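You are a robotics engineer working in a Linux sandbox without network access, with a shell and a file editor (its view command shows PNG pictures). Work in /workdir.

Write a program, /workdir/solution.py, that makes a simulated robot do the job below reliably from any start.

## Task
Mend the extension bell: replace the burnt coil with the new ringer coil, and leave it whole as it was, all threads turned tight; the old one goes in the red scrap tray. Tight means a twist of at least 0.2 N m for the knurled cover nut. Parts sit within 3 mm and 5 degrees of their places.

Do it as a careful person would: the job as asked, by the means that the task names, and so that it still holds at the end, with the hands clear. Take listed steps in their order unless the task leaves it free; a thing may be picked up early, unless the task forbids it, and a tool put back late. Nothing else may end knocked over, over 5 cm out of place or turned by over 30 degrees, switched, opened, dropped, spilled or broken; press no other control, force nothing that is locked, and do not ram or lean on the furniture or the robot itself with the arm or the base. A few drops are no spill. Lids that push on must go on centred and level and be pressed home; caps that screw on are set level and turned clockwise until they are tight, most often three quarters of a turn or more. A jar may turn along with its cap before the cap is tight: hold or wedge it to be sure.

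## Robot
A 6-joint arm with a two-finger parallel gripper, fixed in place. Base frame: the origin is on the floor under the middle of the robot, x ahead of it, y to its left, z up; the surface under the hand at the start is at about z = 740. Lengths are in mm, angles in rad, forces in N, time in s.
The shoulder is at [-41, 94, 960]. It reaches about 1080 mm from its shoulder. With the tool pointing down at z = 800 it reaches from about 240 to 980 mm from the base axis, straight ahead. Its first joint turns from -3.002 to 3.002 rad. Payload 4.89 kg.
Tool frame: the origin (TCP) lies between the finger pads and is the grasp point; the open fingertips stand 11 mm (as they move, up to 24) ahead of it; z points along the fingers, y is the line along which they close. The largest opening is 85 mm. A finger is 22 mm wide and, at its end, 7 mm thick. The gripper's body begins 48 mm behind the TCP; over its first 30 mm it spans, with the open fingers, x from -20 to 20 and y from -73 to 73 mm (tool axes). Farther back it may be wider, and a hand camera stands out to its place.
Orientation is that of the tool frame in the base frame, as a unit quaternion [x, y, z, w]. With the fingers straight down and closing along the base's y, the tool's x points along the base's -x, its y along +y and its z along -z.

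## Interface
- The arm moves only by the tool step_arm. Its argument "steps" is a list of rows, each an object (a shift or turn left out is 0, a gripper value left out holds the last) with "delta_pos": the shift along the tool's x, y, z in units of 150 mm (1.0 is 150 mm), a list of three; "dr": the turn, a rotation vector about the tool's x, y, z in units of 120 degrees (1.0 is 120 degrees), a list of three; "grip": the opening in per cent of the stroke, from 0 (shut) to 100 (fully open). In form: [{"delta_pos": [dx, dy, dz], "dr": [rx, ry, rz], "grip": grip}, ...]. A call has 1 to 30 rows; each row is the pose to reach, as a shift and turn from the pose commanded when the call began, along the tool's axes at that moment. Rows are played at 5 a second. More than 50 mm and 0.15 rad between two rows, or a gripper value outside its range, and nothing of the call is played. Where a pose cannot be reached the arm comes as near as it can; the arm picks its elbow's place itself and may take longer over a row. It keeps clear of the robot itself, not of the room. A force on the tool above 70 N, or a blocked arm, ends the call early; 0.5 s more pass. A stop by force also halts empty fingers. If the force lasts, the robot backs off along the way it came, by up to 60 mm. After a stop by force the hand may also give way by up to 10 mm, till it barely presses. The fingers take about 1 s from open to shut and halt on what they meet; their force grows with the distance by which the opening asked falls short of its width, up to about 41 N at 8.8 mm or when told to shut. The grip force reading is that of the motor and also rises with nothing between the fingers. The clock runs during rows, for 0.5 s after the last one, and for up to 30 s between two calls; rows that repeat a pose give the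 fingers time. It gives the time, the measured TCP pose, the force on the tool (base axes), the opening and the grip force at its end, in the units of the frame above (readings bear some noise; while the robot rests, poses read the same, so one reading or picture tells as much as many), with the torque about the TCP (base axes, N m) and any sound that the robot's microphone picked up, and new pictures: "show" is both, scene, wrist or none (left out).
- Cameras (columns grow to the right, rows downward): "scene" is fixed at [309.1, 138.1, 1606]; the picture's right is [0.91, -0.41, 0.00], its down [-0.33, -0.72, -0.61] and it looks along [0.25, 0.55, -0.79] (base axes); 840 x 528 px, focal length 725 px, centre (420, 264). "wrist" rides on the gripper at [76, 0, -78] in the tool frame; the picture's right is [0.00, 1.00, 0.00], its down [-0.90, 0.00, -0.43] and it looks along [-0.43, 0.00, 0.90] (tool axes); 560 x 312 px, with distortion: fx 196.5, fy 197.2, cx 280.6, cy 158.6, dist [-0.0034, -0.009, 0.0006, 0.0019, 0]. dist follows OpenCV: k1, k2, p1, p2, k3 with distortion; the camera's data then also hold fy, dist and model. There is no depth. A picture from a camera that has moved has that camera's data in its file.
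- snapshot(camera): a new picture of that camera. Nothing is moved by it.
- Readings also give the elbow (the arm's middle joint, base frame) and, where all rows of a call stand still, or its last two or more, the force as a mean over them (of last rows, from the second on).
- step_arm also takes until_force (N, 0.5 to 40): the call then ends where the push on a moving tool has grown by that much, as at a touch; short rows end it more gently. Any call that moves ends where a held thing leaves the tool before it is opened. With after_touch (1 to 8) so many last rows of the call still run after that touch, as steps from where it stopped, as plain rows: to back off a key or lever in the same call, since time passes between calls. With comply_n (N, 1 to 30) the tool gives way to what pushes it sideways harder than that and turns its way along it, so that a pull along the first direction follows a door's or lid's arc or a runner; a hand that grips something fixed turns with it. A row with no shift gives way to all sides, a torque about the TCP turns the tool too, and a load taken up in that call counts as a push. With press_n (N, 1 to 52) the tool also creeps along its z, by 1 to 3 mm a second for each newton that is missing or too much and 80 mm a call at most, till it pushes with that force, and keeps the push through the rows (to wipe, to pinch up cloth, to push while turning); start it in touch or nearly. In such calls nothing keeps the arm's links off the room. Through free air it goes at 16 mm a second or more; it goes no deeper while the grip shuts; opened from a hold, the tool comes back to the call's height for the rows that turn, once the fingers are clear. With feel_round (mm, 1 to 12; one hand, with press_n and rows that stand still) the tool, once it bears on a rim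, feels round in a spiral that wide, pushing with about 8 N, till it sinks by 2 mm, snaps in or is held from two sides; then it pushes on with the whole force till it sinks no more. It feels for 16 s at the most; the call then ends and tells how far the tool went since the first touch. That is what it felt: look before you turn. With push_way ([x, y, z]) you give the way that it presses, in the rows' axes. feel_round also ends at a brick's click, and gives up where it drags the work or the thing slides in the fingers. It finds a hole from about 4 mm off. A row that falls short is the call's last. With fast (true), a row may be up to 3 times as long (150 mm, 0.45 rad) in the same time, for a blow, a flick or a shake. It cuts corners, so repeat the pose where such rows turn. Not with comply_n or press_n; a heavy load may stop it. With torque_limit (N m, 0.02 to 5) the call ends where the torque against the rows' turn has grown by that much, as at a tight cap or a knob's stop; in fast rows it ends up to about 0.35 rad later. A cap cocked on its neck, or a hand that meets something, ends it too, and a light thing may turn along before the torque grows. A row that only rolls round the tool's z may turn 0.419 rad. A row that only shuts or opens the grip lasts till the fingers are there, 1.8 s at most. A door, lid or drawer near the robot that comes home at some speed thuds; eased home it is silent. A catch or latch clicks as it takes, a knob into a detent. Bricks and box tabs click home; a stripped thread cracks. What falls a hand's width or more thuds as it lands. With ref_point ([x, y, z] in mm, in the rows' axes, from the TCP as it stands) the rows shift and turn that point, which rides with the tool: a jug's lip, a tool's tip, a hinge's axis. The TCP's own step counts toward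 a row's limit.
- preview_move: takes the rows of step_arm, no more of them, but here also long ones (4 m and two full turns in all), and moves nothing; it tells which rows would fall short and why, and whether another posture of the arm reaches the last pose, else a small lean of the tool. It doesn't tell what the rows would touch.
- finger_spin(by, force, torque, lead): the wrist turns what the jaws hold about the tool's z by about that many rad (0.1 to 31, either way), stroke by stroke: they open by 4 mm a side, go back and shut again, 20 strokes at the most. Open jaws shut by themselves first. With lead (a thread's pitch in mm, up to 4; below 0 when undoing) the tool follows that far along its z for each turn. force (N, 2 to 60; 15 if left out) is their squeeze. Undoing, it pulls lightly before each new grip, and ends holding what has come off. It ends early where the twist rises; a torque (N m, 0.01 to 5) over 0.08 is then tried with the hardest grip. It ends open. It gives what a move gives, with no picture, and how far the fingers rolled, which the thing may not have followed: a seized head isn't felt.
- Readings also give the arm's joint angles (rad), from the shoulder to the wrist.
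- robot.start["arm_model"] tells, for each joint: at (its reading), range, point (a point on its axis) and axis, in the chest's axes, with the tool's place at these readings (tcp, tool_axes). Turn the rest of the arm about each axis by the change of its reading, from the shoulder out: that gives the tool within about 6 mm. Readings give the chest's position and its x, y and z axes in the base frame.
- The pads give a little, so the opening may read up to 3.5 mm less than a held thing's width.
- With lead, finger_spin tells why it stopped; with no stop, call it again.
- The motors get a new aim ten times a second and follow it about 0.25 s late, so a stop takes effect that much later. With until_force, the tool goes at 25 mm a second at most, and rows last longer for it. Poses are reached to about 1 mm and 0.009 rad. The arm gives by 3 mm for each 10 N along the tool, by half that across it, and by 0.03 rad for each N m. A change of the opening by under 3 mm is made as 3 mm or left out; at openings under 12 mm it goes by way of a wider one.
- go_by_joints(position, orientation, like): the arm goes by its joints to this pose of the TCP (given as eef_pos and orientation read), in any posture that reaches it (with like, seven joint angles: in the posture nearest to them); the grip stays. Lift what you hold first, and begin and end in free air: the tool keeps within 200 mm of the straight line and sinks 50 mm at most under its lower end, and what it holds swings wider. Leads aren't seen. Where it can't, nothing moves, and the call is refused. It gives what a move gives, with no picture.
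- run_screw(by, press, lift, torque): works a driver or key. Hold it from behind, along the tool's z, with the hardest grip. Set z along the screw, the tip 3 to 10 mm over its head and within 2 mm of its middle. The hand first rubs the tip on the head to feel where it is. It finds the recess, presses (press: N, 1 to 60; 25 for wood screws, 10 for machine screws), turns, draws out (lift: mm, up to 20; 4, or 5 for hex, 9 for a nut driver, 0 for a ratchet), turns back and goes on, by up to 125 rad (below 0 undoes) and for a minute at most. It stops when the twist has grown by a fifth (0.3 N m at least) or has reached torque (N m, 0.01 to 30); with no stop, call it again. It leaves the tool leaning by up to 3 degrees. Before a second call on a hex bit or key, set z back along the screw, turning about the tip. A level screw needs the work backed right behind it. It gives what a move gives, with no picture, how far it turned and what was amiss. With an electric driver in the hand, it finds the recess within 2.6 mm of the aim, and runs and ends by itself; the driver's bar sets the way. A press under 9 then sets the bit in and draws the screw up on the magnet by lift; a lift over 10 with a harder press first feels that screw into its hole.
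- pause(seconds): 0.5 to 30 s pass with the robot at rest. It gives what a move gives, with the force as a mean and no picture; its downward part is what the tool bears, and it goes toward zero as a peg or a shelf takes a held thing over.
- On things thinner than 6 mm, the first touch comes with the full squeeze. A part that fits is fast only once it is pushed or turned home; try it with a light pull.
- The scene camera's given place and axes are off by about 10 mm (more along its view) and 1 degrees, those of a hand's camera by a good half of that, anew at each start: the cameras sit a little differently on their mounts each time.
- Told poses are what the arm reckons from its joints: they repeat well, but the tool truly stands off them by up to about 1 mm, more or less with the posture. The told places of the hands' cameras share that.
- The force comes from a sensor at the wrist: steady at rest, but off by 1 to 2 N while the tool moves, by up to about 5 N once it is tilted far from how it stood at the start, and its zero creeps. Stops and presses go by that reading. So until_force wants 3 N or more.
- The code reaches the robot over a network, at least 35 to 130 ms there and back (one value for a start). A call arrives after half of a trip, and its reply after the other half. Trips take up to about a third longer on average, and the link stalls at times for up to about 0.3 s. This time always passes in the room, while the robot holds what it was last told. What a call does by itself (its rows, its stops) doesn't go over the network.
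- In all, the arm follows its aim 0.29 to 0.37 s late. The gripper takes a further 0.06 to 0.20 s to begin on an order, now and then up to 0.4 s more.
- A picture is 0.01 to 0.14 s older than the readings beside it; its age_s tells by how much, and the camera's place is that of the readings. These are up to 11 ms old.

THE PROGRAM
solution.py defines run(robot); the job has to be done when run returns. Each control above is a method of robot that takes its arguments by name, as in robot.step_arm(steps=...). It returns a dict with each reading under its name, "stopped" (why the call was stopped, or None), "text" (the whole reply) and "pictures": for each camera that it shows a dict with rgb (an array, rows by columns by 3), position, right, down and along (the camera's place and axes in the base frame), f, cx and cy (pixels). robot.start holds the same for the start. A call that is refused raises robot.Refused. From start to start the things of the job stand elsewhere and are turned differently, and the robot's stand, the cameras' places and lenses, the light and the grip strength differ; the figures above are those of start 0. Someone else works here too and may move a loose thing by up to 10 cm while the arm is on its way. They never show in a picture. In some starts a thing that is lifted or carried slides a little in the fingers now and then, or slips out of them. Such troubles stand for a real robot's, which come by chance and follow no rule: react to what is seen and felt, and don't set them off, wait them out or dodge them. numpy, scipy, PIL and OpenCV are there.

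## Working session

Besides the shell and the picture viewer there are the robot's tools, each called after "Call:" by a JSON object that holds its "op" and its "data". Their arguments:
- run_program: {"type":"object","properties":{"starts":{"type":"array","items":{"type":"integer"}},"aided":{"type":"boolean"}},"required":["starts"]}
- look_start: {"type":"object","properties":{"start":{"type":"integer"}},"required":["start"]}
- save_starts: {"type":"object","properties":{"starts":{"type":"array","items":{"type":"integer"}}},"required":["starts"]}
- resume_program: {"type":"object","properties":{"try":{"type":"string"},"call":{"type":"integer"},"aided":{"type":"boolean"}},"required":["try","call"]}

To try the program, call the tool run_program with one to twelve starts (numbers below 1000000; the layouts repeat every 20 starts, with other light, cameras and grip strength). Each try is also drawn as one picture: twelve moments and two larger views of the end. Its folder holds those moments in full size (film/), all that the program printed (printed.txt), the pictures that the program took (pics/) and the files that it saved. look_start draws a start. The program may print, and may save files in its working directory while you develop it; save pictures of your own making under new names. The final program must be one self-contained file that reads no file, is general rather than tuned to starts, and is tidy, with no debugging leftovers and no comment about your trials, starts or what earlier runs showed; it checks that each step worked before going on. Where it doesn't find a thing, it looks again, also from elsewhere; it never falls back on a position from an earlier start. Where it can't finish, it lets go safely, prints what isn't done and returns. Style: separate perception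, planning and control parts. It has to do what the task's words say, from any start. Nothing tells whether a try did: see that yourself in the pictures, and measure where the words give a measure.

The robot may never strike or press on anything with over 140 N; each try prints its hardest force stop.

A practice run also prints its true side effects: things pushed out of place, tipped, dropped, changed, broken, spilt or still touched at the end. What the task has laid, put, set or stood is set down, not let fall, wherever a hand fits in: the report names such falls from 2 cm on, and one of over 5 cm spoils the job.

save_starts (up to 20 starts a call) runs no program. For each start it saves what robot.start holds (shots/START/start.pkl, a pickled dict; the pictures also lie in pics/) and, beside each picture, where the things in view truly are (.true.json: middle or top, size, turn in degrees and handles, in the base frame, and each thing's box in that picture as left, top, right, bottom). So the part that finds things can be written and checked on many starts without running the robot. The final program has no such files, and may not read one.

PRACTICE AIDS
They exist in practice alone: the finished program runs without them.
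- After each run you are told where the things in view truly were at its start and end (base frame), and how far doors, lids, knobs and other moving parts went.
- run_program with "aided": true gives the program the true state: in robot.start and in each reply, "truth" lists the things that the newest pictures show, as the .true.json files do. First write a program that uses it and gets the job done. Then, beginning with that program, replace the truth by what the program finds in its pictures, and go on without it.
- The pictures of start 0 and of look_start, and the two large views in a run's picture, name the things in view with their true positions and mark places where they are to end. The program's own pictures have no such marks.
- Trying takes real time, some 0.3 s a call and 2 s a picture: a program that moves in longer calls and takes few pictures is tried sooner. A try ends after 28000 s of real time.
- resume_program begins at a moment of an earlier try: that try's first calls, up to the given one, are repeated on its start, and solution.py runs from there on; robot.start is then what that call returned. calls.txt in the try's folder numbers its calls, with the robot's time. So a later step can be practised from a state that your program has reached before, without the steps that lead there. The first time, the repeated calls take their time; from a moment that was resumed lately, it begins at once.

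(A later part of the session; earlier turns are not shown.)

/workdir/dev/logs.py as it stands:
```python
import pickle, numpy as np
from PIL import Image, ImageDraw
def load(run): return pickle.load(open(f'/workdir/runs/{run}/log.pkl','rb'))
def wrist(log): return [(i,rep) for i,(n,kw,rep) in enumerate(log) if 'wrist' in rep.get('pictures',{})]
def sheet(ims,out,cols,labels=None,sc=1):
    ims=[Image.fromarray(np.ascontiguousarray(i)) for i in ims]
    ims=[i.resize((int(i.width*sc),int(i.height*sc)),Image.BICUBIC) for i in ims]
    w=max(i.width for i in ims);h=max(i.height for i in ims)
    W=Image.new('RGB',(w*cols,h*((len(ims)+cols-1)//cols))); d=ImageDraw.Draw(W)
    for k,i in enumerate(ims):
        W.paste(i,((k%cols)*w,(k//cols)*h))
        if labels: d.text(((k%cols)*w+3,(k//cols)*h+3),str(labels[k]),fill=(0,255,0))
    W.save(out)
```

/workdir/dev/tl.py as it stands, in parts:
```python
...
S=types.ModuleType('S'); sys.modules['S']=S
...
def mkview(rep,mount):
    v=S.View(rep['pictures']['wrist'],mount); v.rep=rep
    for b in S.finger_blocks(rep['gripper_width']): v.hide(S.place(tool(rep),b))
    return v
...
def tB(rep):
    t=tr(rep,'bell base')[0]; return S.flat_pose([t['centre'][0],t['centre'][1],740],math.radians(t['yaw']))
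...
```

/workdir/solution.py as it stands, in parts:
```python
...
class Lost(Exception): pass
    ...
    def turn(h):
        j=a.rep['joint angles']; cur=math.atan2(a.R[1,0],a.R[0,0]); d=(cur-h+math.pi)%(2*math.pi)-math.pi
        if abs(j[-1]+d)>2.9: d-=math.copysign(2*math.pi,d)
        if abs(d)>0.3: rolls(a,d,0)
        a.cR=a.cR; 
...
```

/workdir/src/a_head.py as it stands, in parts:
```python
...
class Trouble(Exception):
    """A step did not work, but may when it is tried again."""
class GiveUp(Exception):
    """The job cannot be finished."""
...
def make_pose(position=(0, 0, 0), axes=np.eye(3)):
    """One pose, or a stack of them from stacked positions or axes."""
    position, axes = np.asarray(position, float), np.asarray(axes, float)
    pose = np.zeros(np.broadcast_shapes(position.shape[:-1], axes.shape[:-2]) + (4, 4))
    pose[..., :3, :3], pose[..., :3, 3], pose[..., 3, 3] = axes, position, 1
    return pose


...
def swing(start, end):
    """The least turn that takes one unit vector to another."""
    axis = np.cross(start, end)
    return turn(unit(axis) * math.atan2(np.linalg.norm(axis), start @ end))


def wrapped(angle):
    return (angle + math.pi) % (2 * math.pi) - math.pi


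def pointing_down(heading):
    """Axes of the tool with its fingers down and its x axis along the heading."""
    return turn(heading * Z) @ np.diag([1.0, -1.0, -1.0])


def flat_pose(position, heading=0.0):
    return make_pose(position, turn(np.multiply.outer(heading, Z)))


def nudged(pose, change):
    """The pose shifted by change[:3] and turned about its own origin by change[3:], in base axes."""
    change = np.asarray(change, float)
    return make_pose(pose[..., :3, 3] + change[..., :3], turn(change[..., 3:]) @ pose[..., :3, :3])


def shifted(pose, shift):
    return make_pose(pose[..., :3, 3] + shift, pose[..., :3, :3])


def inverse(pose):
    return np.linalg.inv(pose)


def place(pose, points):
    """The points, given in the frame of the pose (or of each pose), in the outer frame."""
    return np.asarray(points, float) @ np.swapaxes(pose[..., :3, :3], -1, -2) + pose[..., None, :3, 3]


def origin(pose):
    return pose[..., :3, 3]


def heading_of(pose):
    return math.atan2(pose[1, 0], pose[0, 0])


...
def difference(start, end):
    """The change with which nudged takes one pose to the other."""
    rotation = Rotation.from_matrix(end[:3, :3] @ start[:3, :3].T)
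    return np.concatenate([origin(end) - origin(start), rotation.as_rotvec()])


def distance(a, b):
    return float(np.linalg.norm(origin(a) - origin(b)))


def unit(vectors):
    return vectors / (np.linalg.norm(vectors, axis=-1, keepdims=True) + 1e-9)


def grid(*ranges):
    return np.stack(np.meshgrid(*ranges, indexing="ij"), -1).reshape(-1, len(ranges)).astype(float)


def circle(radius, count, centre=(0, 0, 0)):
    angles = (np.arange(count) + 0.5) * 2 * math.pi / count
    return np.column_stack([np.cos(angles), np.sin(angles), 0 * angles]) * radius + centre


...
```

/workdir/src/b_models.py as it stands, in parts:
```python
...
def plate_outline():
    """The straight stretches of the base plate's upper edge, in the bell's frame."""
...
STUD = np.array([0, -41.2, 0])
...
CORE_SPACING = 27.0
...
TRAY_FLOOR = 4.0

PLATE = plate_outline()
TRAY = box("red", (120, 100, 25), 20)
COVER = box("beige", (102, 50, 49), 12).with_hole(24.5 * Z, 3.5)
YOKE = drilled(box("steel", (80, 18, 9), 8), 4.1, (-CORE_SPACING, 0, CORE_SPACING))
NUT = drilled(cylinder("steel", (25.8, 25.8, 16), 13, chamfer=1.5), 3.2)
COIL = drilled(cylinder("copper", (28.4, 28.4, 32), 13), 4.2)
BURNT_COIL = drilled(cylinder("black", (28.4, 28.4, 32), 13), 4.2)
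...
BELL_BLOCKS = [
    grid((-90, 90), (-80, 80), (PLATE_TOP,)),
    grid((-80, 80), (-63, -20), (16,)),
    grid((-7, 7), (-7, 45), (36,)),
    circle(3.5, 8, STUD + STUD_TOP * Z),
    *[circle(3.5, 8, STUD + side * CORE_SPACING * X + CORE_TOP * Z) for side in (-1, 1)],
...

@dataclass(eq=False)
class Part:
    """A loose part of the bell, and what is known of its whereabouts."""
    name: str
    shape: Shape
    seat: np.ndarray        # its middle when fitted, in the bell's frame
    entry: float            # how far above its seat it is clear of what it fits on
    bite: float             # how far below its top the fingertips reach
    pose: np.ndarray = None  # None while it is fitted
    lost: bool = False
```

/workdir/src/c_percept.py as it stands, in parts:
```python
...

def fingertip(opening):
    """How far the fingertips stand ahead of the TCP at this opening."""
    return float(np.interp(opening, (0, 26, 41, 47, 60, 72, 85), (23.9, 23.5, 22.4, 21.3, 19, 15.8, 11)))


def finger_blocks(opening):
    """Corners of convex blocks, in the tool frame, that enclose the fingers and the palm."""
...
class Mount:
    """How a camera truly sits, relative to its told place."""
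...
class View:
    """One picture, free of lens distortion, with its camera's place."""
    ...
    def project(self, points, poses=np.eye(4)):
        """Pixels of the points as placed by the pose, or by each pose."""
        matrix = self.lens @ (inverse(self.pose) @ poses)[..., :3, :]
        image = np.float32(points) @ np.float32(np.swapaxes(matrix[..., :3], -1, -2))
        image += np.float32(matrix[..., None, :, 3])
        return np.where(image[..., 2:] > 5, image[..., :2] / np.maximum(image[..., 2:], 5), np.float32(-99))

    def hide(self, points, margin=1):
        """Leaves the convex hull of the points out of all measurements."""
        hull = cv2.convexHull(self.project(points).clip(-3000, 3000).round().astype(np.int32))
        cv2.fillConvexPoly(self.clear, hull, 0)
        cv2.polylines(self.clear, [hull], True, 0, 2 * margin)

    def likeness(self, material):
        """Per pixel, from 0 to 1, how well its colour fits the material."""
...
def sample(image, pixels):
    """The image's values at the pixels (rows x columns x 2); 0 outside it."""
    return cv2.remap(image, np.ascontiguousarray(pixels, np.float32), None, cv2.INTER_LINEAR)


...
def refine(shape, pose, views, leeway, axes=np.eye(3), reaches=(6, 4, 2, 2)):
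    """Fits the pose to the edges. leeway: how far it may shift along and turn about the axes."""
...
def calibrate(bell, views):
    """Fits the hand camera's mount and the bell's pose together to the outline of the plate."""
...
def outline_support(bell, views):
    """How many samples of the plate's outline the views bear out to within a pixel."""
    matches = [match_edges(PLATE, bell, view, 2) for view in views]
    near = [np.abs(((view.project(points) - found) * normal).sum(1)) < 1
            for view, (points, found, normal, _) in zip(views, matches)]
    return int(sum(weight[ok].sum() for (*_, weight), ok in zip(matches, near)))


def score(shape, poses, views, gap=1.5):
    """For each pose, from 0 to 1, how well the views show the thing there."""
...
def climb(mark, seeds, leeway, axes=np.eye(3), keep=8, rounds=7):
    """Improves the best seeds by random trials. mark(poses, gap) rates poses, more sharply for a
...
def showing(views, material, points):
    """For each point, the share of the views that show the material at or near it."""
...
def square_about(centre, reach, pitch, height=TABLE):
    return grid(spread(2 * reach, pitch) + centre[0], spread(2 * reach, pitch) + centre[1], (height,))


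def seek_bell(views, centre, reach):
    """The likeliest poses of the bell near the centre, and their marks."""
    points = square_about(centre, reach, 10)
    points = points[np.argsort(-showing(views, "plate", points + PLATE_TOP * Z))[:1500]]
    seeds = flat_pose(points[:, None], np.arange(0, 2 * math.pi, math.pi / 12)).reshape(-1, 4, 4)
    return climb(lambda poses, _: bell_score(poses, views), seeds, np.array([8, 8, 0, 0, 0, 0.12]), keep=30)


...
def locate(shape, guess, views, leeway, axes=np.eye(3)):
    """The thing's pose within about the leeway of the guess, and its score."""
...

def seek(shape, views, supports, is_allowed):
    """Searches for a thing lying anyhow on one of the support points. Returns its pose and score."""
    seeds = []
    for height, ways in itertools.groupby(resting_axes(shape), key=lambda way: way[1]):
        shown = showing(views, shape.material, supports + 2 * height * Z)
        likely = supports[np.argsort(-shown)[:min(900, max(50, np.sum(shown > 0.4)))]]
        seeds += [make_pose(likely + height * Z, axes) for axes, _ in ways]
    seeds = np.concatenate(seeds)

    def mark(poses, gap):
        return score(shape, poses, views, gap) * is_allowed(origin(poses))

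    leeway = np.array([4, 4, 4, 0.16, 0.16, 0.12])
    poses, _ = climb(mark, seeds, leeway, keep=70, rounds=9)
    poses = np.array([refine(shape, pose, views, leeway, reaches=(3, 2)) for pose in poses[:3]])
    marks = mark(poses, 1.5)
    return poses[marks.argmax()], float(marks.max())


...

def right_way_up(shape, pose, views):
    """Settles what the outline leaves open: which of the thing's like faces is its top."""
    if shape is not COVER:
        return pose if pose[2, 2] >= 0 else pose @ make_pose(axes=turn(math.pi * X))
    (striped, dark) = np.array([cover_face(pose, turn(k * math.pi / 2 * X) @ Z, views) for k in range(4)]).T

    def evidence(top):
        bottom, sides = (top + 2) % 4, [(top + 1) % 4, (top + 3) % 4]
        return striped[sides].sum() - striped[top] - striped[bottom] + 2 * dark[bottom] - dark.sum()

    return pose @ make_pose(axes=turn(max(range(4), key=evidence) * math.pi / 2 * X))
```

```bash
cd /workdir/src; python3 - <<'E'
s=open('b_models.py').read()
s=s.replace('''    entry: float            # how far above its seat it is clear of what it fits on
''','')
s=s.replace('''    seat: np.ndarray        # its middle when fitted, in the bell's frame
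    bite: float             # how far below its top the fingertips reach
    pose: np.ndarray = None  # None while it is fitted
    lost: bool = False
''','''    seat: np.ndarray         # its middle when fitted, in the bell's frame
    bite: float              # how far below its top the fingertips reach
    pose: np.ndarray = None  # None while it is fitted
    lost: bool = False       # it has to be searched for, near its last pose
''')
s=s.replace('''PLATE = plate_outline()
''','''PLATE = plate_outline()
''')
open('b_models.py','w').write(s)
s=open('c_percept.py').read()
s=s.replace('''def seek(shape, views, supports, is_allowed):
    """Searches for a thing lying anyhow on one of the support points. Returns its pose and score."""
    seeds = []
''','''def seek(shape, views, supports, guesses, is_allowed):
    """Searches for a thing lying anyhow on one of the support points, or near one of the guesses.

    Returns its pose and its score.
    """
    seeds = [np.reshape(guesses, (-1, 4, 4))]
''')
s=s.replace('''def right_way_up(shape, pose, views):''','''def settled(shape, pose, views):
    """The pose laid exactly on the table, if it nearly rests there."""
    rest = levelled(shape, pose)
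    rest = shifted(rest, (TABLE - lowest(shape, rest)) * Z)
    change = difference(pose, rest)
    if abs(change[2]) > 4 or np.linalg.norm(change[3:]) > 0.2:
        return pose
    rest, mark = locate(shape, rest, views, RESTING)
    return rest if mark > score(shape, pose[None], views)[0] - 0.04 else pose


def right_way_up(shape, pose, views):''')
s=s.replace('''def fingertip(opening):''','''# Leeways along and about x, y and z.
RESTING = (5, 5, 0.3, 0.004, 0.004, 0.06)
SEATED = (2, 2, 0.3, 0.004, 0.004, 0.035)
HELD = (1.5, 0.3, 0.6, 0.004, 0.015, 0.004)
SLID = (4, 0.3, 4, 0.004, 0.1, 0.004)
RECOGNISED = 0.5


def fingertip(opening):''')
s+='''def chart(views, points):
    """For each point of the table's plane (rows x columns x 3): whether it is bare table, and
    whether something stands there or hides it."""
    seen, wood, floor = np.zeros((3,) + points.shape[:2])
    for view in views:
        pixels = view.project(points.reshape(-1, 3)).reshape(points.shape[:2] + (2,))
        clear, colour = sample(view.clear, pixels), sample(view.colour, pixels)
        seen += clear
        wood += clear * sample(view.likeness("wood"), pixels)
        floor += clear * ((colour[..., 1] < -0.1) & (colour[..., 0] < 0.2))
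    bare = ndimage.median_filter(wood > 0.5 * seen + 0.1, 5)
    return bare, ndimage.median_filter((wood + floor < 0.5 * seen) & ~bare, 5)


'''
open('c_percept.py','w').write(s)
s=open('b_models.py').read()
s=s.replace('''@dataclass(eq=False)
class Part:''','''def upward(shape, pose):
    """The direction, in base axes, of the face or flank of the thing that looks highest."""
    axes = pose[:3, :3].T
    if shape.is_round:
        axes = np.array([axes[2], unit(Z - axes[2] * axes[2, 2])])
    axis = axes[np.argmax(np.abs(axes[:, 2]))]
    return axis * np.sign(axis[2])


def levelled(shape, pose):
    return make_pose(origin(pose), swing(upward(shape, pose), Z) @ pose[:3, :3])


def extent(shape, pose, direction):
    """How far the thing reaches from its middle in a direction given in base axes."""
    own = np.abs(direction @ pose[:3, :3])
    if shape.is_round:
        return (math.hypot(*own[:2]) * shape.size[0] + own[2] * shape.size[2]) / 2
    return own @ shape.size / 2


def lowest(shape, pose):
    return pose[2, 3] - extent(shape, pose, Z)


@dataclass(eq=False)
class Part:''')
open('b_models.py','w').write(s)
E
cat > d_plan.py <<'E'
# ----------------------------------------------------------------------------------------------
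# Planning
# ----------------------------------------------------------------------------------------------

class Site:
    """What is known of the table and the things on it, with maps in cells of 2 mm."""
    CELL, CELLS = 2.0, 700

    def __init__(self):
        self.bell = self.tray = None
        self.corner = np.zeros(2)
        self.bare = np.zeros((self.CELLS, self.CELLS), bool)
        self.foreign = np.zeros(self.bare.shape, np.float32)
        self.nut = Part("cover nut", NUT, STUD + 70 * Z, bite=13)
        self.cover = Part("coil cover", COVER, STUD + 37.5 * Z, bite=21)
        self.yoke = Part("yoke bar", YOKE, STUD + 52.5 * Z, bite=6.5)
        self.parts = [self.nut, self.cover, self.yoke]

    def seat_of(self, part):
        return self.bell @ make_pose(part.seat)

    def pose_of(self, part):
        return self.seat_of(part) if part.pose is None else part.pose

    def cells(self, points):
        return np.round((points[..., :2] - self.corner) / self.CELL).astype(np.int32).clip(0, self.CELLS - 1)

    def read(self, raster, points):
        cells = self.cells(points)
        return raster[cells[..., 1], cells[..., 0]]

    def footprint(self, points):
        mask = np.zeros(self.bare.shape, np.uint8)
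        return cv2.fillConvexPoly(mask, cv2.convexHull(self.cells(points)), 1) > 0

    def widened(self, raster, margin):
        size = 2 * round(margin / self.CELL) + 1
        return cv2.dilate(np.float32(raster), cv2.getStructuringElement(cv2.MORPH_ELLIPSE, (size, size)))

    def room(self, mask):
        """For each cell, the distance to the nearest one outside the mask."""
        return cv2.distanceTransform(np.uint8(mask), cv2.DIST_L2, 5) * self.CELL

    def survey(self, views):
        """Maps the bare table. Whatever else is there is taken to rise steeply from its border."""
        self.corner = origin(self.bell)[:2] - self.CELL * self.CELLS / 2
        steps = np.arange(self.CELLS) * self.CELL
        points = grid(steps + self.corner[0], steps + self.corner[1], (TABLE,)).reshape(self.CELLS, self.CELLS, 3)
        self.bare, taken = chart(views, points.transpose(1, 0, 2))
        self.foreign = np.float32(np.minimum(2 * self.room(taken) + 10, 280) * taken)
        self.claim(place(self.bell, PLATE.corners))

    def claim(self, points):
        """Takes a known thing, with what it hid, off the map of foreign things."""
        known = self.widened(self.footprint(points), 24) > 0
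        self.foreign[known] = 0
        self.bare |= self.widened(self.footprint(points), 12) > 0

    def heights(self, without=None):
        """Height above the table of the highest thing in each cell."""
        heights = self.foreign.copy()
        if self.bell is None:
            return heights
        blocks = [place(self.bell, block) for block in BELL_BLOCKS]
        blocks += [place(self.pose_of(part), part.shape.corners)
                   for part in self.parts if part is not without and not part.lost]
        if self.tray is not None:
            heights[self.footprint(place(self.tray, TRAY.corners))] = TRAY.size[2]
            heights[self.footprint(place(self.tray, TRAY.corners * (0.9, 0.88, 1)))] = TRAY_FLOOR
        for block in blocks:
            np.maximum(heights, block[:, 2].max() - TABLE, out=heights, where=self.footprint(block))
        return heights

    def supports(self, centre, reach, part):
        """Points near the centre on which the part may have come to rest."""
        points = square_about(centre, reach, 5)
        heights = self.heights(part) * (self.foreign == 0)
        low, high = (self.read(raster, points) for raster in (-self.widened(-heights, 8), self.widened(heights, 8)))
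        uneven = high - low > 8
        return np.vstack([points + low[:, None] * Z, points[uneven] + np.minimum(high, low + 16)[uneven, None] * Z])

    def is_vacant(self, points, part):
        """False where the middle of another part lies."""
        others = [origin(self.pose_of(other)) for other in self.parts if other is not part and not other.lost]
        return np.linalg.norm(points[:, None] - np.array(others), axis=-1).min(1) > 9


class Kinematics:
    """The arm's joints, from the model that the robot gives of itself."""
    ELBOW, WRIST_BEND, ROLL = 2, 4, 5

    def __init__(self, start):
        model = start["arm_model"]
        self.moving = np.flatnonzero(np.any(model["axis"], axis=1))
        chest = make_pose(start["chest position"], np.transpose(start["chest axes"]))
        self.axes = unit(np.array(model["axis"])[self.moving] @ chest[:3, :3].T)
        self.points = place(chest, np.array(model["point"])[self.moving])
        self.home = chest @ make_pose(model["tcp"], Rotation.from_matrix(np.transpose(model["tool_axes"])).as_matrix())
        self.rest = np.array(model["at"])[self.moving]
        self.limits = np.array(model["range"])[self.moving] + (0.12, -0.12)
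        self.limits[self.ELBOW, 0] = 0.33
        self.limits[self.WRIST_BEND] = self.rest[self.WRIST_BEND] + np.array([-1.1, 1.1])

    def outward(self, point):
        """The level direction from the arm's foot to the point."""
        return unit((point - self.points[0]) * (1, 1, 0))

    def bearing(self, point):
        return math.atan2(*self.outward(point)[1::-1])

    def forward(self, joints):
        """The tool's pose, and each joint's point and axis."""
        motion, points, axes = np.eye(4), [], []
        for point, axis, rotation in zip(self.points, self.axes, turn(self.axes * (joints - self.rest)[:, None])):
            points.append(motion[:3, :3] @ point + motion[:3, 3])
            axes.append(motion[:3, :3] @ axis)
            motion = motion @ make_pose(point - rotation @ point, rotation)
        return motion @ self.home, np.array(points), np.array(axes)

    def solve(self, goal):
        """Joint angles, well within their ranges, that reach the goal in the usual posture, or None."""
        joints = self.rest.copy()
        slew = wrapped(self.bearing(origin(goal)) - self.bearing(origin(self.home)))
        upright = make_pose(axes=swing(goal[:3, 2], -Z) @ goal[:3, :3])
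        joints[0] += slew
        joints[self.ROLL] += slew - heading_of(upright) + heading_of(self.home)
        for _ in range(25):
            pose, points, axes = self.forward(joints)
            error = difference(pose, goal) * (1, 1, 1, 300, 300, 300)
            if np.linalg.norm(error) < 1:
                joints[self.ROLL] = wrapped(joints[self.ROLL])
                return joints if np.all((joints > self.limits[:, 0]) & (joints < self.limits[:, 1])) else None
            jacobian = np.hstack([np.cross(axes, origin(pose) - points), 300 * axes]).T
            step = np.linalg.solve(jacobian.T @ jacobian + 100 * np.eye(6), jacobian.T @ error)
            joints += step / max(1, np.abs(step).max() / 0.5)
            joints[self.ELBOW] = max(joints[self.ELBOW], 0.2)
        return None


def hand_points(*openings):
    """Points on the outside of the hand and its camera, in the tool frame."""
    points = [grid((-24, 0, 24), (-45, 0, 45), (-46,)), circle(50, 12, -78 * Z), circle(55, 12, -150 * Z),
              grid((55, 80, 105), (-30, 0, 30), (-58,)), grid((112,), (-30, 0, 30), (-75, -110))]
    for opening, side in itertools.product(openings, (-1, 1)):
        tip, inner = fingertip(opening), opening / 2
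        finger = [grid((-11, -4, 4, 11), (inner, inner + 7), (tip,)),
                  grid((-11, 0, 11), (inner, inner + 12), (tip - 18,)),
                  grid((-14, 0, 14), (inner, inner + 21), (tip - 39,)),
                  grid((-20, 0, 20), (inner + 33,), (tip - 58,))]
        points.append(np.vstack(finger) * (1, side, 1))
    return np.vstack(points)


def surface_points(shape):
    return np.vstack([shape.corners, shape.skin[:, 0], shape.edges[:, 0]])


def backed(tool, length):
    """The tool's pose drawn back along its fingers."""
    return shifted(tool, -length * tool[:3, 2])


@dataclass(eq=False)
class Grasp:
    in_hand: np.ndarray  # the part's pose in the tool frame
    up: np.ndarray       # the direction of its highest face, in the tool frame
    width: float
    opening: float
    cost: float
    square: bool         # straight from above, at its middle


def closing_directions(shape, pose):
    if not shape.is_round:
        axes = [axis for axis, size in zip(pose[:3, :3].T, shape.size) if size <= 80]
    elif abs(pose[2, 2]) > 0.7:
        axes = list(circle(1, 24)[:12] @ pose[:3, :3].T)
    else:
        axes = [unit(np.cross(pose[:3, 2], Z)), pose[:3, 2]]
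    return [side * axis for axis in axes for side in (-1, 1) if abs(axis[2]) < 0.7]


def grasps(part, pose, pitches):
    """Ways to take the part. A pitched hand takes it by the upper edge toward which it leans back."""
    shape = part.shape
    up = upward(shape, pose)
    for closing in closing_directions(shape, pose):
        if abs(closing @ up) > 0.5:
            continue
        along = np.cross(closing, up)
        top, half_length, width = extent(shape, pose, up), extent(shape, pose, along), 2 * extent(shape, pose, closing)
        for pitch, slide, shallow, gap in itertools.product(pitches, (0, -1, 1), (0, 2.5), (16, 7)):
            ahead = -math.cos(pitch) * up - math.sin(pitch) * along
            if pitch:
                tips = max(top - 14, 0) * up + math.copysign(max(half_length - 14, 0), pitch) * along
                tips = tips + min(6, (top - 11 * abs(math.sin(pitch)) - 1.5) / math.cos(pitch)) * ahead
            else:
                tips = (top - min(part.bite, 2 * top - 2.5)) * up
            tips = tips + slide * max(5, 0.4 * half_length) * along - shallow * ahead
            axes = np.column_stack([np.cross(closing, ahead), closing, ahead])
            tool = make_pose(origin(pose) + tips - fingertip(width) * ahead, axes)
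            cost = pitch ** 2 + abs(slide) + 0.2 * shallow + 0.3 * (gap < 10) + 2 * (width > 70)
            square = not pitch and not slide and abs(closing @ pose[:3, 1 if not shape.is_round else 2]) > 0.9 - (
                shape.is_round)
            yield Grasp(inverse(tool) @ pose, up @ axes, width, min(width + gap, 85), cost, square)


def turns_to_upright(shape, up):
    """Quarter turns in the jaws that right a part whose own direction up points upward."""
    if shape is COVER:
        return 0 if up[2] > 0.7 else 1 if abs(up[0]) > 0.7 else 2
    return 0 if abs(up[2]) > 0.7 else 1


def set_down_pose(shape, in_hand, up, heading, point):
    """The tool's pose that stands the held thing on the point, with its direction up upward."""
    axes = pointing_down(heading) @ swing(up, -Z) @ in_hand[:3, :3]
    return make_pose(point + extent(shape, make_pose(axes=axes), Z) * Z, axes) @ inverse(in_hand)


class Planner:
    """Chooses viewpoints, grasps, places to set things down and the ways between them."""
    PITCHES = tuple(np.radians([0, 12, -12, 24, -24, 35, -35, 45, -45, 55, -55]))

    def __init__(self, site, kinematics):
        self.site, self.kinematics = site, kinematics

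    def terrain(self, without, margin):
        return self.site.widened(self.site.heights(without), margin)

    def clearance(self, terrain, poses, points):
        points = place(poses, points)
        return (points[..., 2] - TABLE - self.site.read(terrain, points)).min(-1)

    def posture(self, terrain, tool):
        """Joint angles for the pose, if it is in reach with the wrist clear of the terrain."""
        joints = self.kinematics.solve(tool)
        if joints is None:
            return None
        wrist = np.vstack([circle(45, 6, point - 65 * Z) for point in self.kinematics.forward(joints)[1][3:5]])
        return joints if self.clearance(terrain, np.eye(4), wrist) > 5 else None

    def workable(self, terrain, tool, rise=45):
        return all(self.posture(terrain, pose) is not None for pose in (tool, shifted(tool, rise * Z)))

    def roll_at(self, tool):
        """How far the last joint is from the middle of its range when the tool points down like this."""
        return abs(wrapped(self.kinematics.bearing(origin(tool)) + math.pi - 0.15 - heading_of(tool)))

    def viewpoint(self, target, roll, height, offset=(0, 0), without=None):
        """A pose, as near as may be over the target, from which to look at it; None if there is none."""
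        terrain, hand = self.terrain(without, 15), hand_points(85)
        axes = pointing_down(self.kinematics.bearing(target) + math.pi + roll)
        over = np.array([*target[:2], TABLE + height]) + axes[:, :2] @ offset
        for back, rise in sorted(itertools.product(range(0, 260, 20), range(0, 100, 20)), key=sum):
            tool = make_pose(over - back * self.kinematics.outward(target) + rise * Z, axes)
            if self.clearance(terrain, tool, hand) > 20 and self.posture(terrain, tool) is not None:
                return tool
        return None

    def route(self, start, joints, goal, points, without, margin):
        """Poses from above the start to above the goal that keep the points just clear of the terrain."""
        final = self.kinematics.solve(goal)
        lean = Rotation.from_matrix(swing(start[:3, 2], goal[:3, 2])).as_rotvec()
        roll = heading_of(make_pose(axes=(turn(lean) @ start[:3, :3]).T @ goal[:3, :3]))
        if final is not None:
            change = final - joints
            roll += 2 * math.pi * round((change[Kinematics.ROLL] - change[0] - roll) / (2 * math.pi))
        count = math.ceil(max(distance(start, goal) / 22, (np.linalg.norm(lean) + abs(roll)) / 0.13, 1))
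        share = np.linspace(0, 1, count + 1)[:, None]
        poses = make_pose(origin(start) + share * (origin(goal) - origin(start)),
                          turn(share * lean) @ start[:3, :3] @ turn(share * roll * Z))
        needed = poses[:, 2, 3] + margin - self.clearance(self.terrain(without, 12), poses, points)
        needed = np.maximum(ndimage.maximum_filter1d(needed, 3), poses[:, 2, 3])
        steps = np.arange(count + 1)
        poses[:, 2, 3] = (needed - 20 * np.abs(steps[:, None] - steps)).max(1)
        return poses

    def clear_grasps(self, part, pose, pitches, terrain):
        """The grasps whose hand keeps off the terrain, with the tool's pose for each."""
        hands = {}
        for grasp in grasps(part, pose, pitches):
            key = round(grasp.width), round(grasp.opening)
            if key not in hands:
                hands[key] = hand_points(*key)
            tool = pose @ inverse(grasp.in_hand)
            if self.clearance(terrain, tool, hands[key]) > 0.8:
                yield grasp, tool

    def square_grasp(self, part, pose=None, upright=True):
        """The best grasp from straight above, of an upright part if that is asked; None if there is none."""
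        pose = self.site.pose_of(part) if pose is None else pose
        if upright and turns_to_upright(part.shape, pose[2, :3]):
            return None
        terrain, wide = self.terrain(part, 2), self.terrain(part, 20)
        options = [(grasp, tool) for grasp, tool in self.clear_grasps(part, pose, (0,), terrain) if grasp.square]

        def cost(option):
            grasp, tool = option
            cramped = self.clearance(wide, tool, hand_points(grasp.opening)) < 0.5
            return grasp.cost + 0.1 * self.roll_at(tool) + 0.25 * cramped

        return next((grasp for grasp, tool in sorted(options, key=cost) if self.workable(terrain, tool)), None)

    def free_spots(self, part, near, room):
        """Points of bare table near a place that have about that much room round them, the best first."""
        site = self.site
        points = square_about(origin(site.bell), 450, 10)
        free = site.read(site.room(site.bare & (site.heights(part) == 0)), points)
        inland = site.read(site.room(ndimage.binary_fill_holes(site.bare)), points)
        radius = np.linalg.norm((points - self.kinematics.points[0])[:, :2], axis=1)
        past_gongs = place(inverse(site.bell), points)[:, 1] + 20
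        cost = (np.linalg.norm((points - near)[:, :2], axis=1) + 6 * (room - free).clip(0) + 2 * (110 - inland).clip(0)
                + 0.5 * past_gongs.clip(0) + (radius - 790).clip(0) + 2 * (380 - radius).clip(0))
        cost[free < max(part.shape.size) / 2 + 12] = np.inf
        for _ in range(6):
            if np.isfinite(cost.min()):
                best = points[cost.argmin()]
                yield best
                cost[np.linalg.norm(points - best, axis=1) < 50] = np.inf

    def set_downs(self, part, in_hand, up, opening, points, heading):
        """Workable tool poses that stand the held part on one of the points, turned as little as may be
        from the heading. Where the fingers would meet the table first, the part stays a little above it."""
        terrain = self.terrain(part, 5)
        hand = hand_points(2 * extent(part.shape, in_hand, Y), opening)
        for point, change in itertools.product(points, sorted(np.radians(np.arange(-150, 181, 30)), key=abs)):
            tool = set_down_pose(part.shape, in_hand, up, heading + change, point)
            short = max(0, 1 - self.clearance(terrain, tool, hand))
            if short < (9 if part.shape in (NUT, YOKE) else 2) and self.workable(terrain, tool):
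                yield shifted(tool, short * Z)

    def regrasps(self, part, pose, terrain):
        """Grasps with the direction to turn upward, those first that bring the part nearest to upright."""
        options = []
        for grasp, tool in self.clear_grasps(part, pose, self.PITCHES, terrain):
            for quarter in (0, -1, 1):
                up = turn(quarter * math.pi / 2 * Y) @ grasp.up
                lean = math.acos(np.clip(-up[2], -1, 1))
                if lean < 1.17:
                    left = turns_to_upright(part.shape, up @ grasp.in_hand[:3, :3])
                    cost = 10 * left + grasp.cost + lean ** 2 + 0.02 * self.roll_at(tool)
                    options.append((cost, left, grasp, tool, up))
        return [option[1:] for option in sorted(options, key=lambda option: option[0])]

    def can_go_on(self, part, pose, terrain):
        """Whether a part set down like this can be taken for fitting, or be turned further."""
        left = turns_to_upright(part.shape, pose[2, :3])
        if not left:
            return self.square_grasp(part, pose) is not None
        better = [tool for after, _, tool, _ in self.regrasps(part, pose, terrain) if after < left]
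        return any(self.workable(terrain, tool) for tool in better[:16])

    def regrasp(self, part):
        """A grasp, and the tool's pose that then sets the part down where and how it is easier to take."""
        pose, terrain = self.site.pose_of(part), self.terrain(part, 2)
        spots = list(self.free_spots(part, origin(pose), 115))[:3]
        tried = set()
        for _, grasp, tool, up in self.regrasps(part, pose, terrain):
            key = tuple(np.round(np.concatenate([tool[:3, 1:3].ravel(), up]), 1))
            if key not in tried and self.workable(terrain, tool):
                for goal in self.set_downs(part, grasp.in_hand, up, grasp.opening, spots, heading_of(tool)):
                    rest = goal @ grasp.in_hand
                    if self.can_go_on(part, shifted(rest, (TABLE - lowest(part.shape, rest)) * Z), terrain):
                        return grasp, goal, up
            tried.add(key)
        raise Trouble(f"there is no way to take the {part.name} where it lies")

    def fitting_pose(self, part, in_hand, heading):
        """The tool's pose that has the held part on its seat."""
        axes = levelled(part.shape, make_pose(axes=pointing_down(heading) @ in_hand[:3, :3]))[:3, :3]
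        return make_pose(origin(self.site.seat_of(part)), axes) @ inverse(in_hand)

    def fitting_turn(self, part, in_hand):
        """0 or pi: the tool's heading relative to the bell's. The parts go back the way round they
        were; over a coil, the camera stays above the plate."""
        if part.shape is COIL:
            first = math.pi * (part.seat[0] > 0)
        elif part.shape is NUT:
            over = make_pose(origin(self.site.bell), pointing_down(heading_of(self.site.bell)))
            first = math.pi * (self.roll_at(over) > math.pi / 2)
        else:
            first = math.pi * (in_hand[0, 0] < 0)
        terrain = self.terrain(part, 2)
        for half_turn in (first, math.pi - first):
            if self.workable(terrain, self.fitting_pose(part, in_hand, heading_of(self.site.bell) + half_turn), 70):
                return half_turn
        raise Trouble("the bell is out of reach")


E
cat > e_control.py <<'E'
# ----------------------------------------------------------------------------------------------
# Control
# ----------------------------------------------------------------------------------------------

class Slipped(Trouble):
    """The held thing has left the fingers."""


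class Arm:
    """Moves the tool to poses in the base frame, and watches the grip on what it holds."""

    def __init__(self, robot, kinematics):
        self.robot, self.moving = robot, kinematics.moving
        self.held_width = None
        self._read(robot.start)
        self.aim = self.pose

    def _read(self, reply):
        self.pose = make_pose(reply["eef_pos"], Rotation.from_quat(reply["orientation"]).as_matrix())
        self.joints = np.array(reply["joint angles"])[self.moving]
        self.opening = reply["gripper_width"]
        self.force, self.torque = np.array(reply["force"]), np.array(reply["ft_torque"])

    @property
    def roll(self):
        return self.joints[Kinematics.ROLL]

    def play(self, poses, opening=None, **options):
        """Runs through the poses, one a row. Returns whether a stop that was asked for ended the move."""
        for first in range(0, len(poses), 30):
            batch = poses[first:first + 30]
            rows = []
            for pose in batch:
                change = difference(np.eye(4), inverse(self.aim) @ pose)
                rows.append({"delta_pos": (change[:3] / 150).tolist(), "dr": (change[3:] / math.radians(120)).tolist()})
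                if opening is not None:
                    rows[-1]["grip"] = min(100.0, opening / 0.85)
            reply = self.robot.step_arm(steps=rows, **options)
            self._read(reply)
            error = difference(batch[-1], self.pose)
            arrived = not reply["stopped"] and np.linalg.norm(error[:3]) < 5 and np.linalg.norm(error[3:]) < 0.06
            self.aim = nudged(batch[-1], 0.3 * error) if arrived and "press_n" not in options else self.pose
            if self.held_width and (self.opening < self.held_width - 4 or "left the tool" in (reply["stopped"] or "")):
                self.held_width = None
                raise Slipped("it slipped out of the fingers")
            if reply["stopped"] and options:
                return True
            if not arrived and "press_n" not in options:
                raise Trouble("the arm did not get there")
        return False

    def _line(self, goal, step):
        change = difference(self.aim, goal)
        count = math.ceil(max(np.linalg.norm(change[:3]) / step, np.linalg.norm(change[3:]) / 0.13, 1))
        return list(nudged(self.aim, np.arange(1, count + 1)[:, None] / count * change))

    def move(self, goal, opening=None):
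        self.play(self._line(goal, 25) + [goal], opening)

    def feel(self, goal, force=4.0):
        """Moves slowly toward the goal. Returns whether it met something on the way."""
        return self.play(self._line(goal, 3), until_force=force)

    def feel_for_hole(self):
        self.play([self.aim] * 3, press_n=8, feel_round=3, push_way=(-self.aim[2, :3]).tolist())

    def spin(self, to, advance=0.0, step=0.4, **options):
        """Rolls the tool until the last joint stands at an angle, and advances it along its axis."""
        angle, start = to - self.roll, self.aim
        count = max(1, math.ceil(abs(angle) / step))
        share = np.arange(1, count + 1)[:, None] / count
        poses = start @ make_pose(share * advance * Z, turn(share * angle * Z))
        per_call = int(3.0 / step)
        return any(self.play(list(poses[i:i + per_call]), **options) for i in range(0, count, per_call))

    def grip(self, width):
        """Shuts the fingers hard. Returns whether they hold something of that width."""
        self.play([self.aim], 0)
        self.held_width = self.opening if -3.5 < self.opening - width < 2.5 else None
        return self.held_width is not None

    def open(self, opening):
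        self.held_width = None
        self.play([self.aim], opening)

    def picture(self, camera):
        return self.robot.snapshot(camera=camera)["pictures"][camera]


class Hand:
    """The arm with what it carries, moving clear of the things on the table."""

    def __init__(self, arm, site, planner):
        self.arm, self.site, self.planner = arm, site, planner
        self.part = self.in_hand = self.up = self.release_opening = None

    def points(self, opening=None):
        points = hand_points(self.arm.opening, opening or self.arm.opening)
        if self.part:
            points = np.vstack([points, place(self.in_hand, surface_points(self.part.shape))])
        return points

    def above(self, tool, margin=8.0):
        """The pose raised until the hand and its load are clear to move sideways."""
        clearance = self.planner.clearance(self.planner.terrain(self.part, 12), tool, self.points())
        return shifted(tool, max(0, margin - clearance) * Z)

    def travel(self, goal, opening=None):
        arm = self.arm
        poses = self.planner.route(arm.aim, arm.joints, goal, self.points(opening), self.part, 7.5 if self.part else 15)
        if distance(poses[0], arm.aim) > 2:
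            arm.move(poses[0])
        arm.play(list(poses[1:]) + [poses[-1]], opening)
        if distance(poses[-1], goal) > 0.5:
            arm.move(goal)

    def let_go(self):
        """Notes where the part was when it left the fingers."""
        part, self.part = self.part, None
        part.pose = self.arm.pose @ self.in_hand
        return part


class Scout:
    """Takes the camera to where it can see a thing, and keeps the site up to date."""

    def __init__(self, hand):
        self.hand, self.arm, self.site, self.planner = hand, hand.arm, hand.site, hand.planner
        self.mount = Mount()

    def _hide_fingers(self, view, tool, opening):
        for block in finger_blocks(opening):
            view.hide(place(tool, block))
        return view

    def look(self):
        return self._hide_fingers(View(self.arm.picture("wrist"), self.mount), self.arm.pose, self.arm.opening)

    def look_from(self, target, stations):
        """Views of the target from stations: roll, height and offset in the tool's x and y."""
        views = []
        for roll, height, offset in stations:
            viewpoint = self.planner.viewpoint(target, roll, height, offset, self.hand.part)
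            if viewpoint is not None:
                self.hand.travel(viewpoint, None if self.hand.part else 85)
                views.append(self.look())
                self._hide_load(views[-1])
        return views

    def look_round(self, target, height, offset=0):
        rolls = sorted((-2.0, 0.0, 2.0), key=lambda roll: roll * self.arm.roll)
        return self.look_from(target, [(roll, height, (offset, 0)) for roll in rolls])

    def _hide_load(self, view):
        if self.hand.part:
            view.hide(place(self.arm.pose @ self.hand.in_hand, self.hand.part.shape.corners), 4)

    def _places_about(self, centre):
        """The centre, then places ever farther round it that are over the table."""
        places = np.vstack([circle(170, 6, centre), circle(330, 10, centre)])
        on_table = self.site.read(self.site.widened(self.site.bare, 40), places) > 0
        return [centre] + list(places[on_table])

    def _bell_hints(self):
        """Places where the bell may stand: as seen from afar, then all along the table."""
        if self.site.bell is not None:
            yield origin(self.site.bell)
        views = [View(self.arm.picture("scene"), Mount()), self.look()]
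        sightings = [seek_bell([view], (500, 0), 1000) for view in views]
        for poses, marks in sorted(sightings, key=lambda sighting: -sighting[1][0]):
            if marks[0] > 0.4:
                yield origin(poses[0])
        for bearing in (0, 0.45, 0.9, 1.35, -0.45, -0.9, -1.35):
            yield np.array([650 * math.cos(bearing), 650 * math.sin(bearing), TABLE])

    def _sight_bell(self, height):
        for hint in self._bell_hints():
            views = self.look_from(hint, [(0.0, height, (0, 0))])
            if views:
                poses, marks = seek_bell(views, hint, 300)
                if marks[0] > 0.6:
                    return poses[0], views
        raise GiveUp("the bell was not found")

    def survey(self):
        """Finds the bell, calibrates the camera on it and maps the table. Returns the wide views."""
        for _ in range(3):
            self.mount.error = np.eye(4)
            bell, wide = self._sight_bell(240)
            self.site.bell, centre = bell, origin(bell)
            wide += self.look_from(centre, [(-1.05, 240, (0, 0))])
            close = self.look_from(centre, [(roll, 135, (-25, side)) for roll in (-2.1, 0, 2.1) for side in (-45, 45)])
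            wide += self.look_from(centre, [(1.05, 240, (0, 0))])
            self.site.bell = calibrate(seek_bell(wide + close, centre, 40)[0][0], wide + close)
            if all(outline_support(self.site.bell, [view]) >= 12 for view in wide + close):
                self.site.survey(wide + close)
                return wide
        raise GiveUp("the bell could not be measured")

    def track_bell(self, views):
        """Corrects the bell's pose from views of it. Returns whether it is still about where it was."""
        bell = refine(PLATE, self.site.bell, views, np.array([2, 2, 1e-3, 1e-5, 1e-5, 0.015]), reaches=(7, 4, 2, 2))
        if outline_support(bell, views) < 20:
            return False
        self.site.bell = bell
        return True

    def find_bell_again(self):
        bell, views = self._sight_bell(200)
        self.site.bell = bell
        self.site.claim(place(bell, PLATE.corners))
        if not self.track_bell(views + self.look_round(origin(bell), 150)):
            raise Trouble("the bell could not be measured")

    def _find_standing(self, shape, views, centre, reach, part=None):
        """The pose of a thing that stands upright on the table near the centre, or None."""
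        points = square_about(centre, reach, 4 if shape.is_round else 10, TABLE + shape.size[2] / 2)
        points = points[np.argsort(-showing(views, shape.material, points + shape.size[2] / 2 * Z))[:1500]]
        points = points[self.site.is_vacant(points, part) & (self.site.read(self.site.heights(part), points) <= 60)]
        headings = np.arange(0, math.pi, math.pi if shape.is_round else math.pi / 12)
        seeds = flat_pose(points[:, None], headings).reshape(-1, 4, 4)
        poses, _ = climb(lambda trials, gap: score(shape, trials, views, gap), seeds,
                         np.array([4, 4, 0, 0, 0, 0.1]), keep=30)
        pose, mark = locate(shape, poses[0], views, RESTING)
        return pose if mark > RECOGNISED else None

    def find_tray(self, views=()):
        centre = origin(self.site.bell if self.site.tray is None else self.site.tray)
        self.site.tray = self._find_standing(TRAY, views, centre, 500) if views else None
        for spot in self._places_about(centre):
            if self.site.tray is None:
                views = self.look_round(spot, 220)
                self.site.tray = self._find_standing(TRAY, views, spot, 300) if views else None
        if self.site.tray is None:
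            raise GiveUp("the scrap tray was not found")
        self.site.claim(place(self.site.tray, TRAY.corners))

    def find_new_coil(self, views):
        """The new coil as a part; it is still lost if the views do not show it."""
        coil = Part("new coil", COIL, STUD + 32 * Z, bite=20)
        pose = self._find_standing(COIL, views, origin(self.site.bell), 500, coil)
        coil.lost, coil.pose = pose is None, self.site.bell if pose is None else pose
        self.site.claim(place(coil.pose, COIL.corners))
        self.site.parts.append(coil)
        return coil

    def tell_coils_apart(self):
        """Finds out which of the two fitted coils is the burnt one, and returns it as a part."""
        views = self.look_round(origin(self.site.bell @ make_pose(STUD)), 115)
        if not self.track_bell(views):
            self.find_bell_again()
            raise Trouble("the bell has been moved")
        seats = np.array([STUD + side * CORE_SPACING * X + 32 * Z for side in (-1, 1)])
        burnt, sound = (score(shape, self.site.bell @ make_pose(seats), views) for shape in (BURNT_COIL, COIL))
        side = int(np.argmax(burnt - sound))
        if burnt[side] < max(sound[side], 0.4) or sound[1 - side] < burnt[1 - side]:
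            raise Trouble("no burnt coil is to be seen")
        coil = Part("burnt coil", BURNT_COIL, seats[side], bite=20)
        self.site.parts += [coil, Part("sound coil", COIL, seats[1 - side], bite=20)]
        return coil

    def _seek(self, part, views, centre, reach):
        guesses = [shifted(self.site.seat_of(part), rise * Z) for rise in range(0, 32, 4)] + [self.site.pose_of(part)]
        return seek(part.shape, views, self.site.supports(centre, reach, part), guesses,
                    lambda points: self.site.is_vacant(points, part))

    def hunt(self, part):
        """Searches for a lost part, however it lies, and makes sure of it from close by."""
        last = self.site.pose_of(part)
        for spot in self._places_about(origin(last)):
            views = self.look_round(spot, 155)
            if distance(make_pose(spot), self.site.bell) < 130 and not self.track_bell(views):
                self.find_bell_again()
            if not views:
                continue
            pose, mark = self._seek(part, views, spot, 170)
            if mark < RECOGNISED - 0.1:
                continue
            part.pose, part.lost = pose, False
            self.site.claim(place(pose, part.shape.corners))
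            close = self.look_round(origin(pose), pose[2, 3] - TABLE + 80, 30)
            pose, mark = self._seek(part, close or views, origin(pose), 25)
            if mark > RECOGNISED:
                pose = right_way_up(part.shape, settled(part.shape, pose, close or views), close + views)
                part.pose = pose if pose[:3, 0] @ last[:3, 0] > 0 else pose @ flat_pose(np.zeros(3), math.pi)
                return
            part.pose, part.lost = last, True
        raise GiveUp(f"the {part.name} was not found")

    def confirm(self, part, least=RECOGNISED):
        """The part's pose as seen from here; it counts as lost if it is not where it should be."""
        view = self.look()
        if part.pose is None and not self.track_bell([view]):
            self.find_bell_again()
            raise Trouble("the bell has been moved")
        pose, mark = locate(part.shape, self.site.pose_of(part), [view], SEATED if part.pose is None else RESTING)
        if mark < least:
            part.lost = True
            raise Trouble(f"the {part.name} is not where it was")
        if part.pose is not None:
            part.pose = pose
        return pose

    def check_load(self):
        """Measures how the part sits in the fingers. Returns the view with the part left out."""
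        view, tool, shape = self.look(), self.arm.pose, self.hand.part.shape
        (pose, mark), (slid, slid_mark) = (locate(shape, tool @ self.hand.in_hand, [view], leeway, tool[:3, :3])
                                           for leeway in (HELD, SLID))
        if slid_mark > mark + 0.05:
            pose, mark = slid, slid_mark
        if mark > RECOGNISED - 0.05:
            self.hand.in_hand = inverse(tool) @ pose
        self._hide_load(view)
        return view


class Fitter:
    """Takes, sets down, fits and screws the parts, and checks each of these."""
    PITCH = 1.0          # of the stud's thread
    FREE_RISE = 6.0      # how far above its seat the nut leaves the thread
    ROLL_LIMIT = 2.85
    TIGHT, WELL_TIGHT = 0.24, 0.33

    def __init__(self, hand, scout):
        self.hand, self.scout = hand, scout
        self.arm, self.site, self.planner = hand.arm, hand.site, hand.planner

    def take(self, part, upright=True):
        """Gets the part into the fingers from straight above, moving or righting it first if need be."""
        for _ in range(5):
            if part.lost:
                self.scout.hunt(part)
            grasp = self.planner.square_grasp(part, upright=upright)
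            if grasp is not None:
                return self._pick(part, grasp)
            grasp, goal, up = self.planner.regrasp(part)
            self._pick(part, grasp)
            self.hand.up = up
            self._set_down(goal)
        raise Trouble(f"the {part.name} could not be righted")

    def _pick(self, part, grasp):
        arm, hand = self.arm, self.hand
        hand.travel(backed(self.site.pose_of(part) @ inverse(grasp.in_hand), 45), grasp.opening)
        pose = self.scout.confirm(part)
        tool = pose @ inverse(grasp.in_hand)
        arm.move(backed(tool, 34))
        try:
            if arm.feel(tool, 5):
                if distance(arm.pose, tool) > 2.5:
                    raise Trouble(f"the fingers met something on their way to the {part.name}")
                arm.move(backed(arm.pose, 1.5))
            if distance(self.scout.confirm(part, RECOGNISED - 0.15), pose) > 4:
                raise Trouble(f"the {part.name} has been moved")
            if not arm.grip(grasp.width):
                raise Trouble(f"the fingers missed the {part.name}")
        except Trouble:
            part.lost = True
            arm.open(grasp.opening)
            arm.move(backed(arm.aim, 45))
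            raise
        hand.part, hand.up, hand.release_opening = part, grasp.up, grasp.opening
        hand.in_hand = inverse(arm.pose) @ pose
        hand.in_hand[1, 3] = 0
        if part is self.site.nut and np.linalg.norm(origin(pose) - origin(self.site.seat_of(part))) < 9:
            self._unscrew(pose[2, 3] - self.site.seat_of(part)[2, 3])
        self._lift()

    def _lift(self):
        start = self.arm.aim
        if self.arm.feel(self.hand.above(shifted(start, 6 * Z)), 12):
            self.arm.feel(start)
            self._release().lost = True
            raise Trouble("the part is caught")

    def _release(self):
        part = self.hand.let_go()
        self.arm.open(self.hand.release_opening)
        self.arm.move(backed(self.arm.aim, 45))
        return part

    def _set_down(self, goal, support=0.0):
        """Lowers the held part until it bears, and lets go of it."""
        arm, hand = self.arm, self.hand
        hand.travel(hand.above(shifted(goal, 14 * Z)))
        if not arm.feel(shifted(goal, -8 * Z)) or arm.pose[2, 3] > goal[2, 3] + 10:
            arm.move(hand.above(shifted(arm.aim, 15 * Z)))
            raise Trouble(f"the {hand.part.name} does not bear where it should")
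        part = self._release()
        part.pose = levelled(part.shape, part.pose)
        part.pose = shifted(part.pose, (TABLE + support - lowest(part.shape, part.pose)) * Z)

    def _set_down_on(self, points, support=0.0):
        hand = self.hand
        goal = next(self.planner.set_downs(hand.part, hand.in_hand, hand.up, hand.release_opening,
                                           [point + support * Z for point in points], heading_of(self.arm.aim)), None)
        if goal is None:
            raise Trouble(f"there is no place for the {hand.part.name}")
        self._set_down(goal, support)

    def park(self):
        """Sets what is held on the bare table close by."""
        part = self.hand.part
        self._set_down_on(self.planner.free_spots(part, origin(self.arm.pose), max(part.shape.size) / 2 + 32))

    def take_off(self, part):
        if part.lost:
            self.scout.hunt(part)
        self.take(part)
        self.park()

    def in_tray(self, part):
        middle = place(inverse(self.site.tray), [origin(self.site.pose_of(part))])[0]
        return bool(np.all(np.abs(middle) < (48, 38, 12)))

    def scrap(self, part):
        site, hand = self.site, self.hand
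        if part.lost:
            self.scout.hunt(part)
            if self.in_tray(part) and self.planner.square_grasp(part, upright=False) is None:
                return
        self.take(part, upright=False)
        for _ in range(3):
            middle = origin(site.tray) * (1, 1, 0) + TABLE * Z
            hand.travel(hand.above(set_down_pose(part.shape, hand.in_hand, hand.up, self._easy_heading(middle), middle)))
            tray, mark = locate(TRAY, site.tray, [self.scout.check_load()], RESTING)
            if mark > RECOGNISED:
                site.tray = tray
                break
            self.scout.find_tray()
        self._set_down_on([origin(site.tray) * (1, 1, 0) + TABLE * Z], TRAY_FLOOR)
        self.scout.confirm(part)
        if not self.in_tray(part):
            raise Trouble(f"the {part.name} is not in the tray")

    def _easy_heading(self, point):
        """The tool's heading, or the nearest one that leaves the last joint well within its range."""
        middle = self.planner.kinematics.bearing(point) + math.pi
        return middle + np.clip(wrapped(heading_of(self.arm.aim) - middle), -1.5, 1.5)

    def _insert(self, part, rise=0.0):
        """Lowers the held part onto its pins until it stands that far above its seat."""
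        arm, hand, site = self.arm, self.hand, self.site
        half_turn = self.planner.fitting_turn(part, hand.in_hand)

        def seated():
            return self.planner.fitting_pose(part, hand.in_hand, heading_of(site.bell) + half_turn)

        def is_home():
            return (arm.pose @ hand.in_hand)[2, 3] - site.seat_of(part)[2, 3] < rise + 2.5

        for _ in range(3):
            hand.travel(hand.above(seated()))
            if not self.scout.track_bell([self.scout.check_load()]):
                self.scout.find_bell_again()
                continue
            if abs(hand.in_hand[0, 3]) > 10 or hand.in_hand[2, 2] ** 2 < math.cos(0.25) ** 2:
                raise Trouble(f"the {part.name} sits badly in the fingers")
            goal = shifted(seated(), (rise - 5) * Z)
            arm.move(hand.above(seated(), 5))
            arm.feel(goal)
            for _ in range(2):
                if not is_home():
                    arm.feel_for_hole()
                    arm.feel(shifted(arm.aim, (goal[2, 3] - arm.aim[2, 3]) * Z))
            if is_home():
                return
            self._lift()
        raise Trouble(f"the {part.name} does not go on")

    def _check_seated(self, part, views):
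        """The part counts as fitted if the views show it on its seat, and else as lost."""
        self.scout.track_bell(views)
        seat = self.site.seat_of(part)
        pose, mark = locate(part.shape, seat, views, (2, 2, 0.3 if len(views) < 2 else 2, 0.004, 0.004, 0.035))
        change = difference(seat, pose)
        part.pose = None
        if mark < RECOGNISED or np.linalg.norm(change[:3]) > 2.5 or abs(change[5]) > math.radians(4):
            part.lost = True
            raise Trouble(f"the {part.name} does not sit right")

    def fit(self, part):
        self.take(part)
        self._insert(part)
        self._release()
        self._check_seated(part, [self.scout.look()])

    def _regrip(self, roll, position=None):
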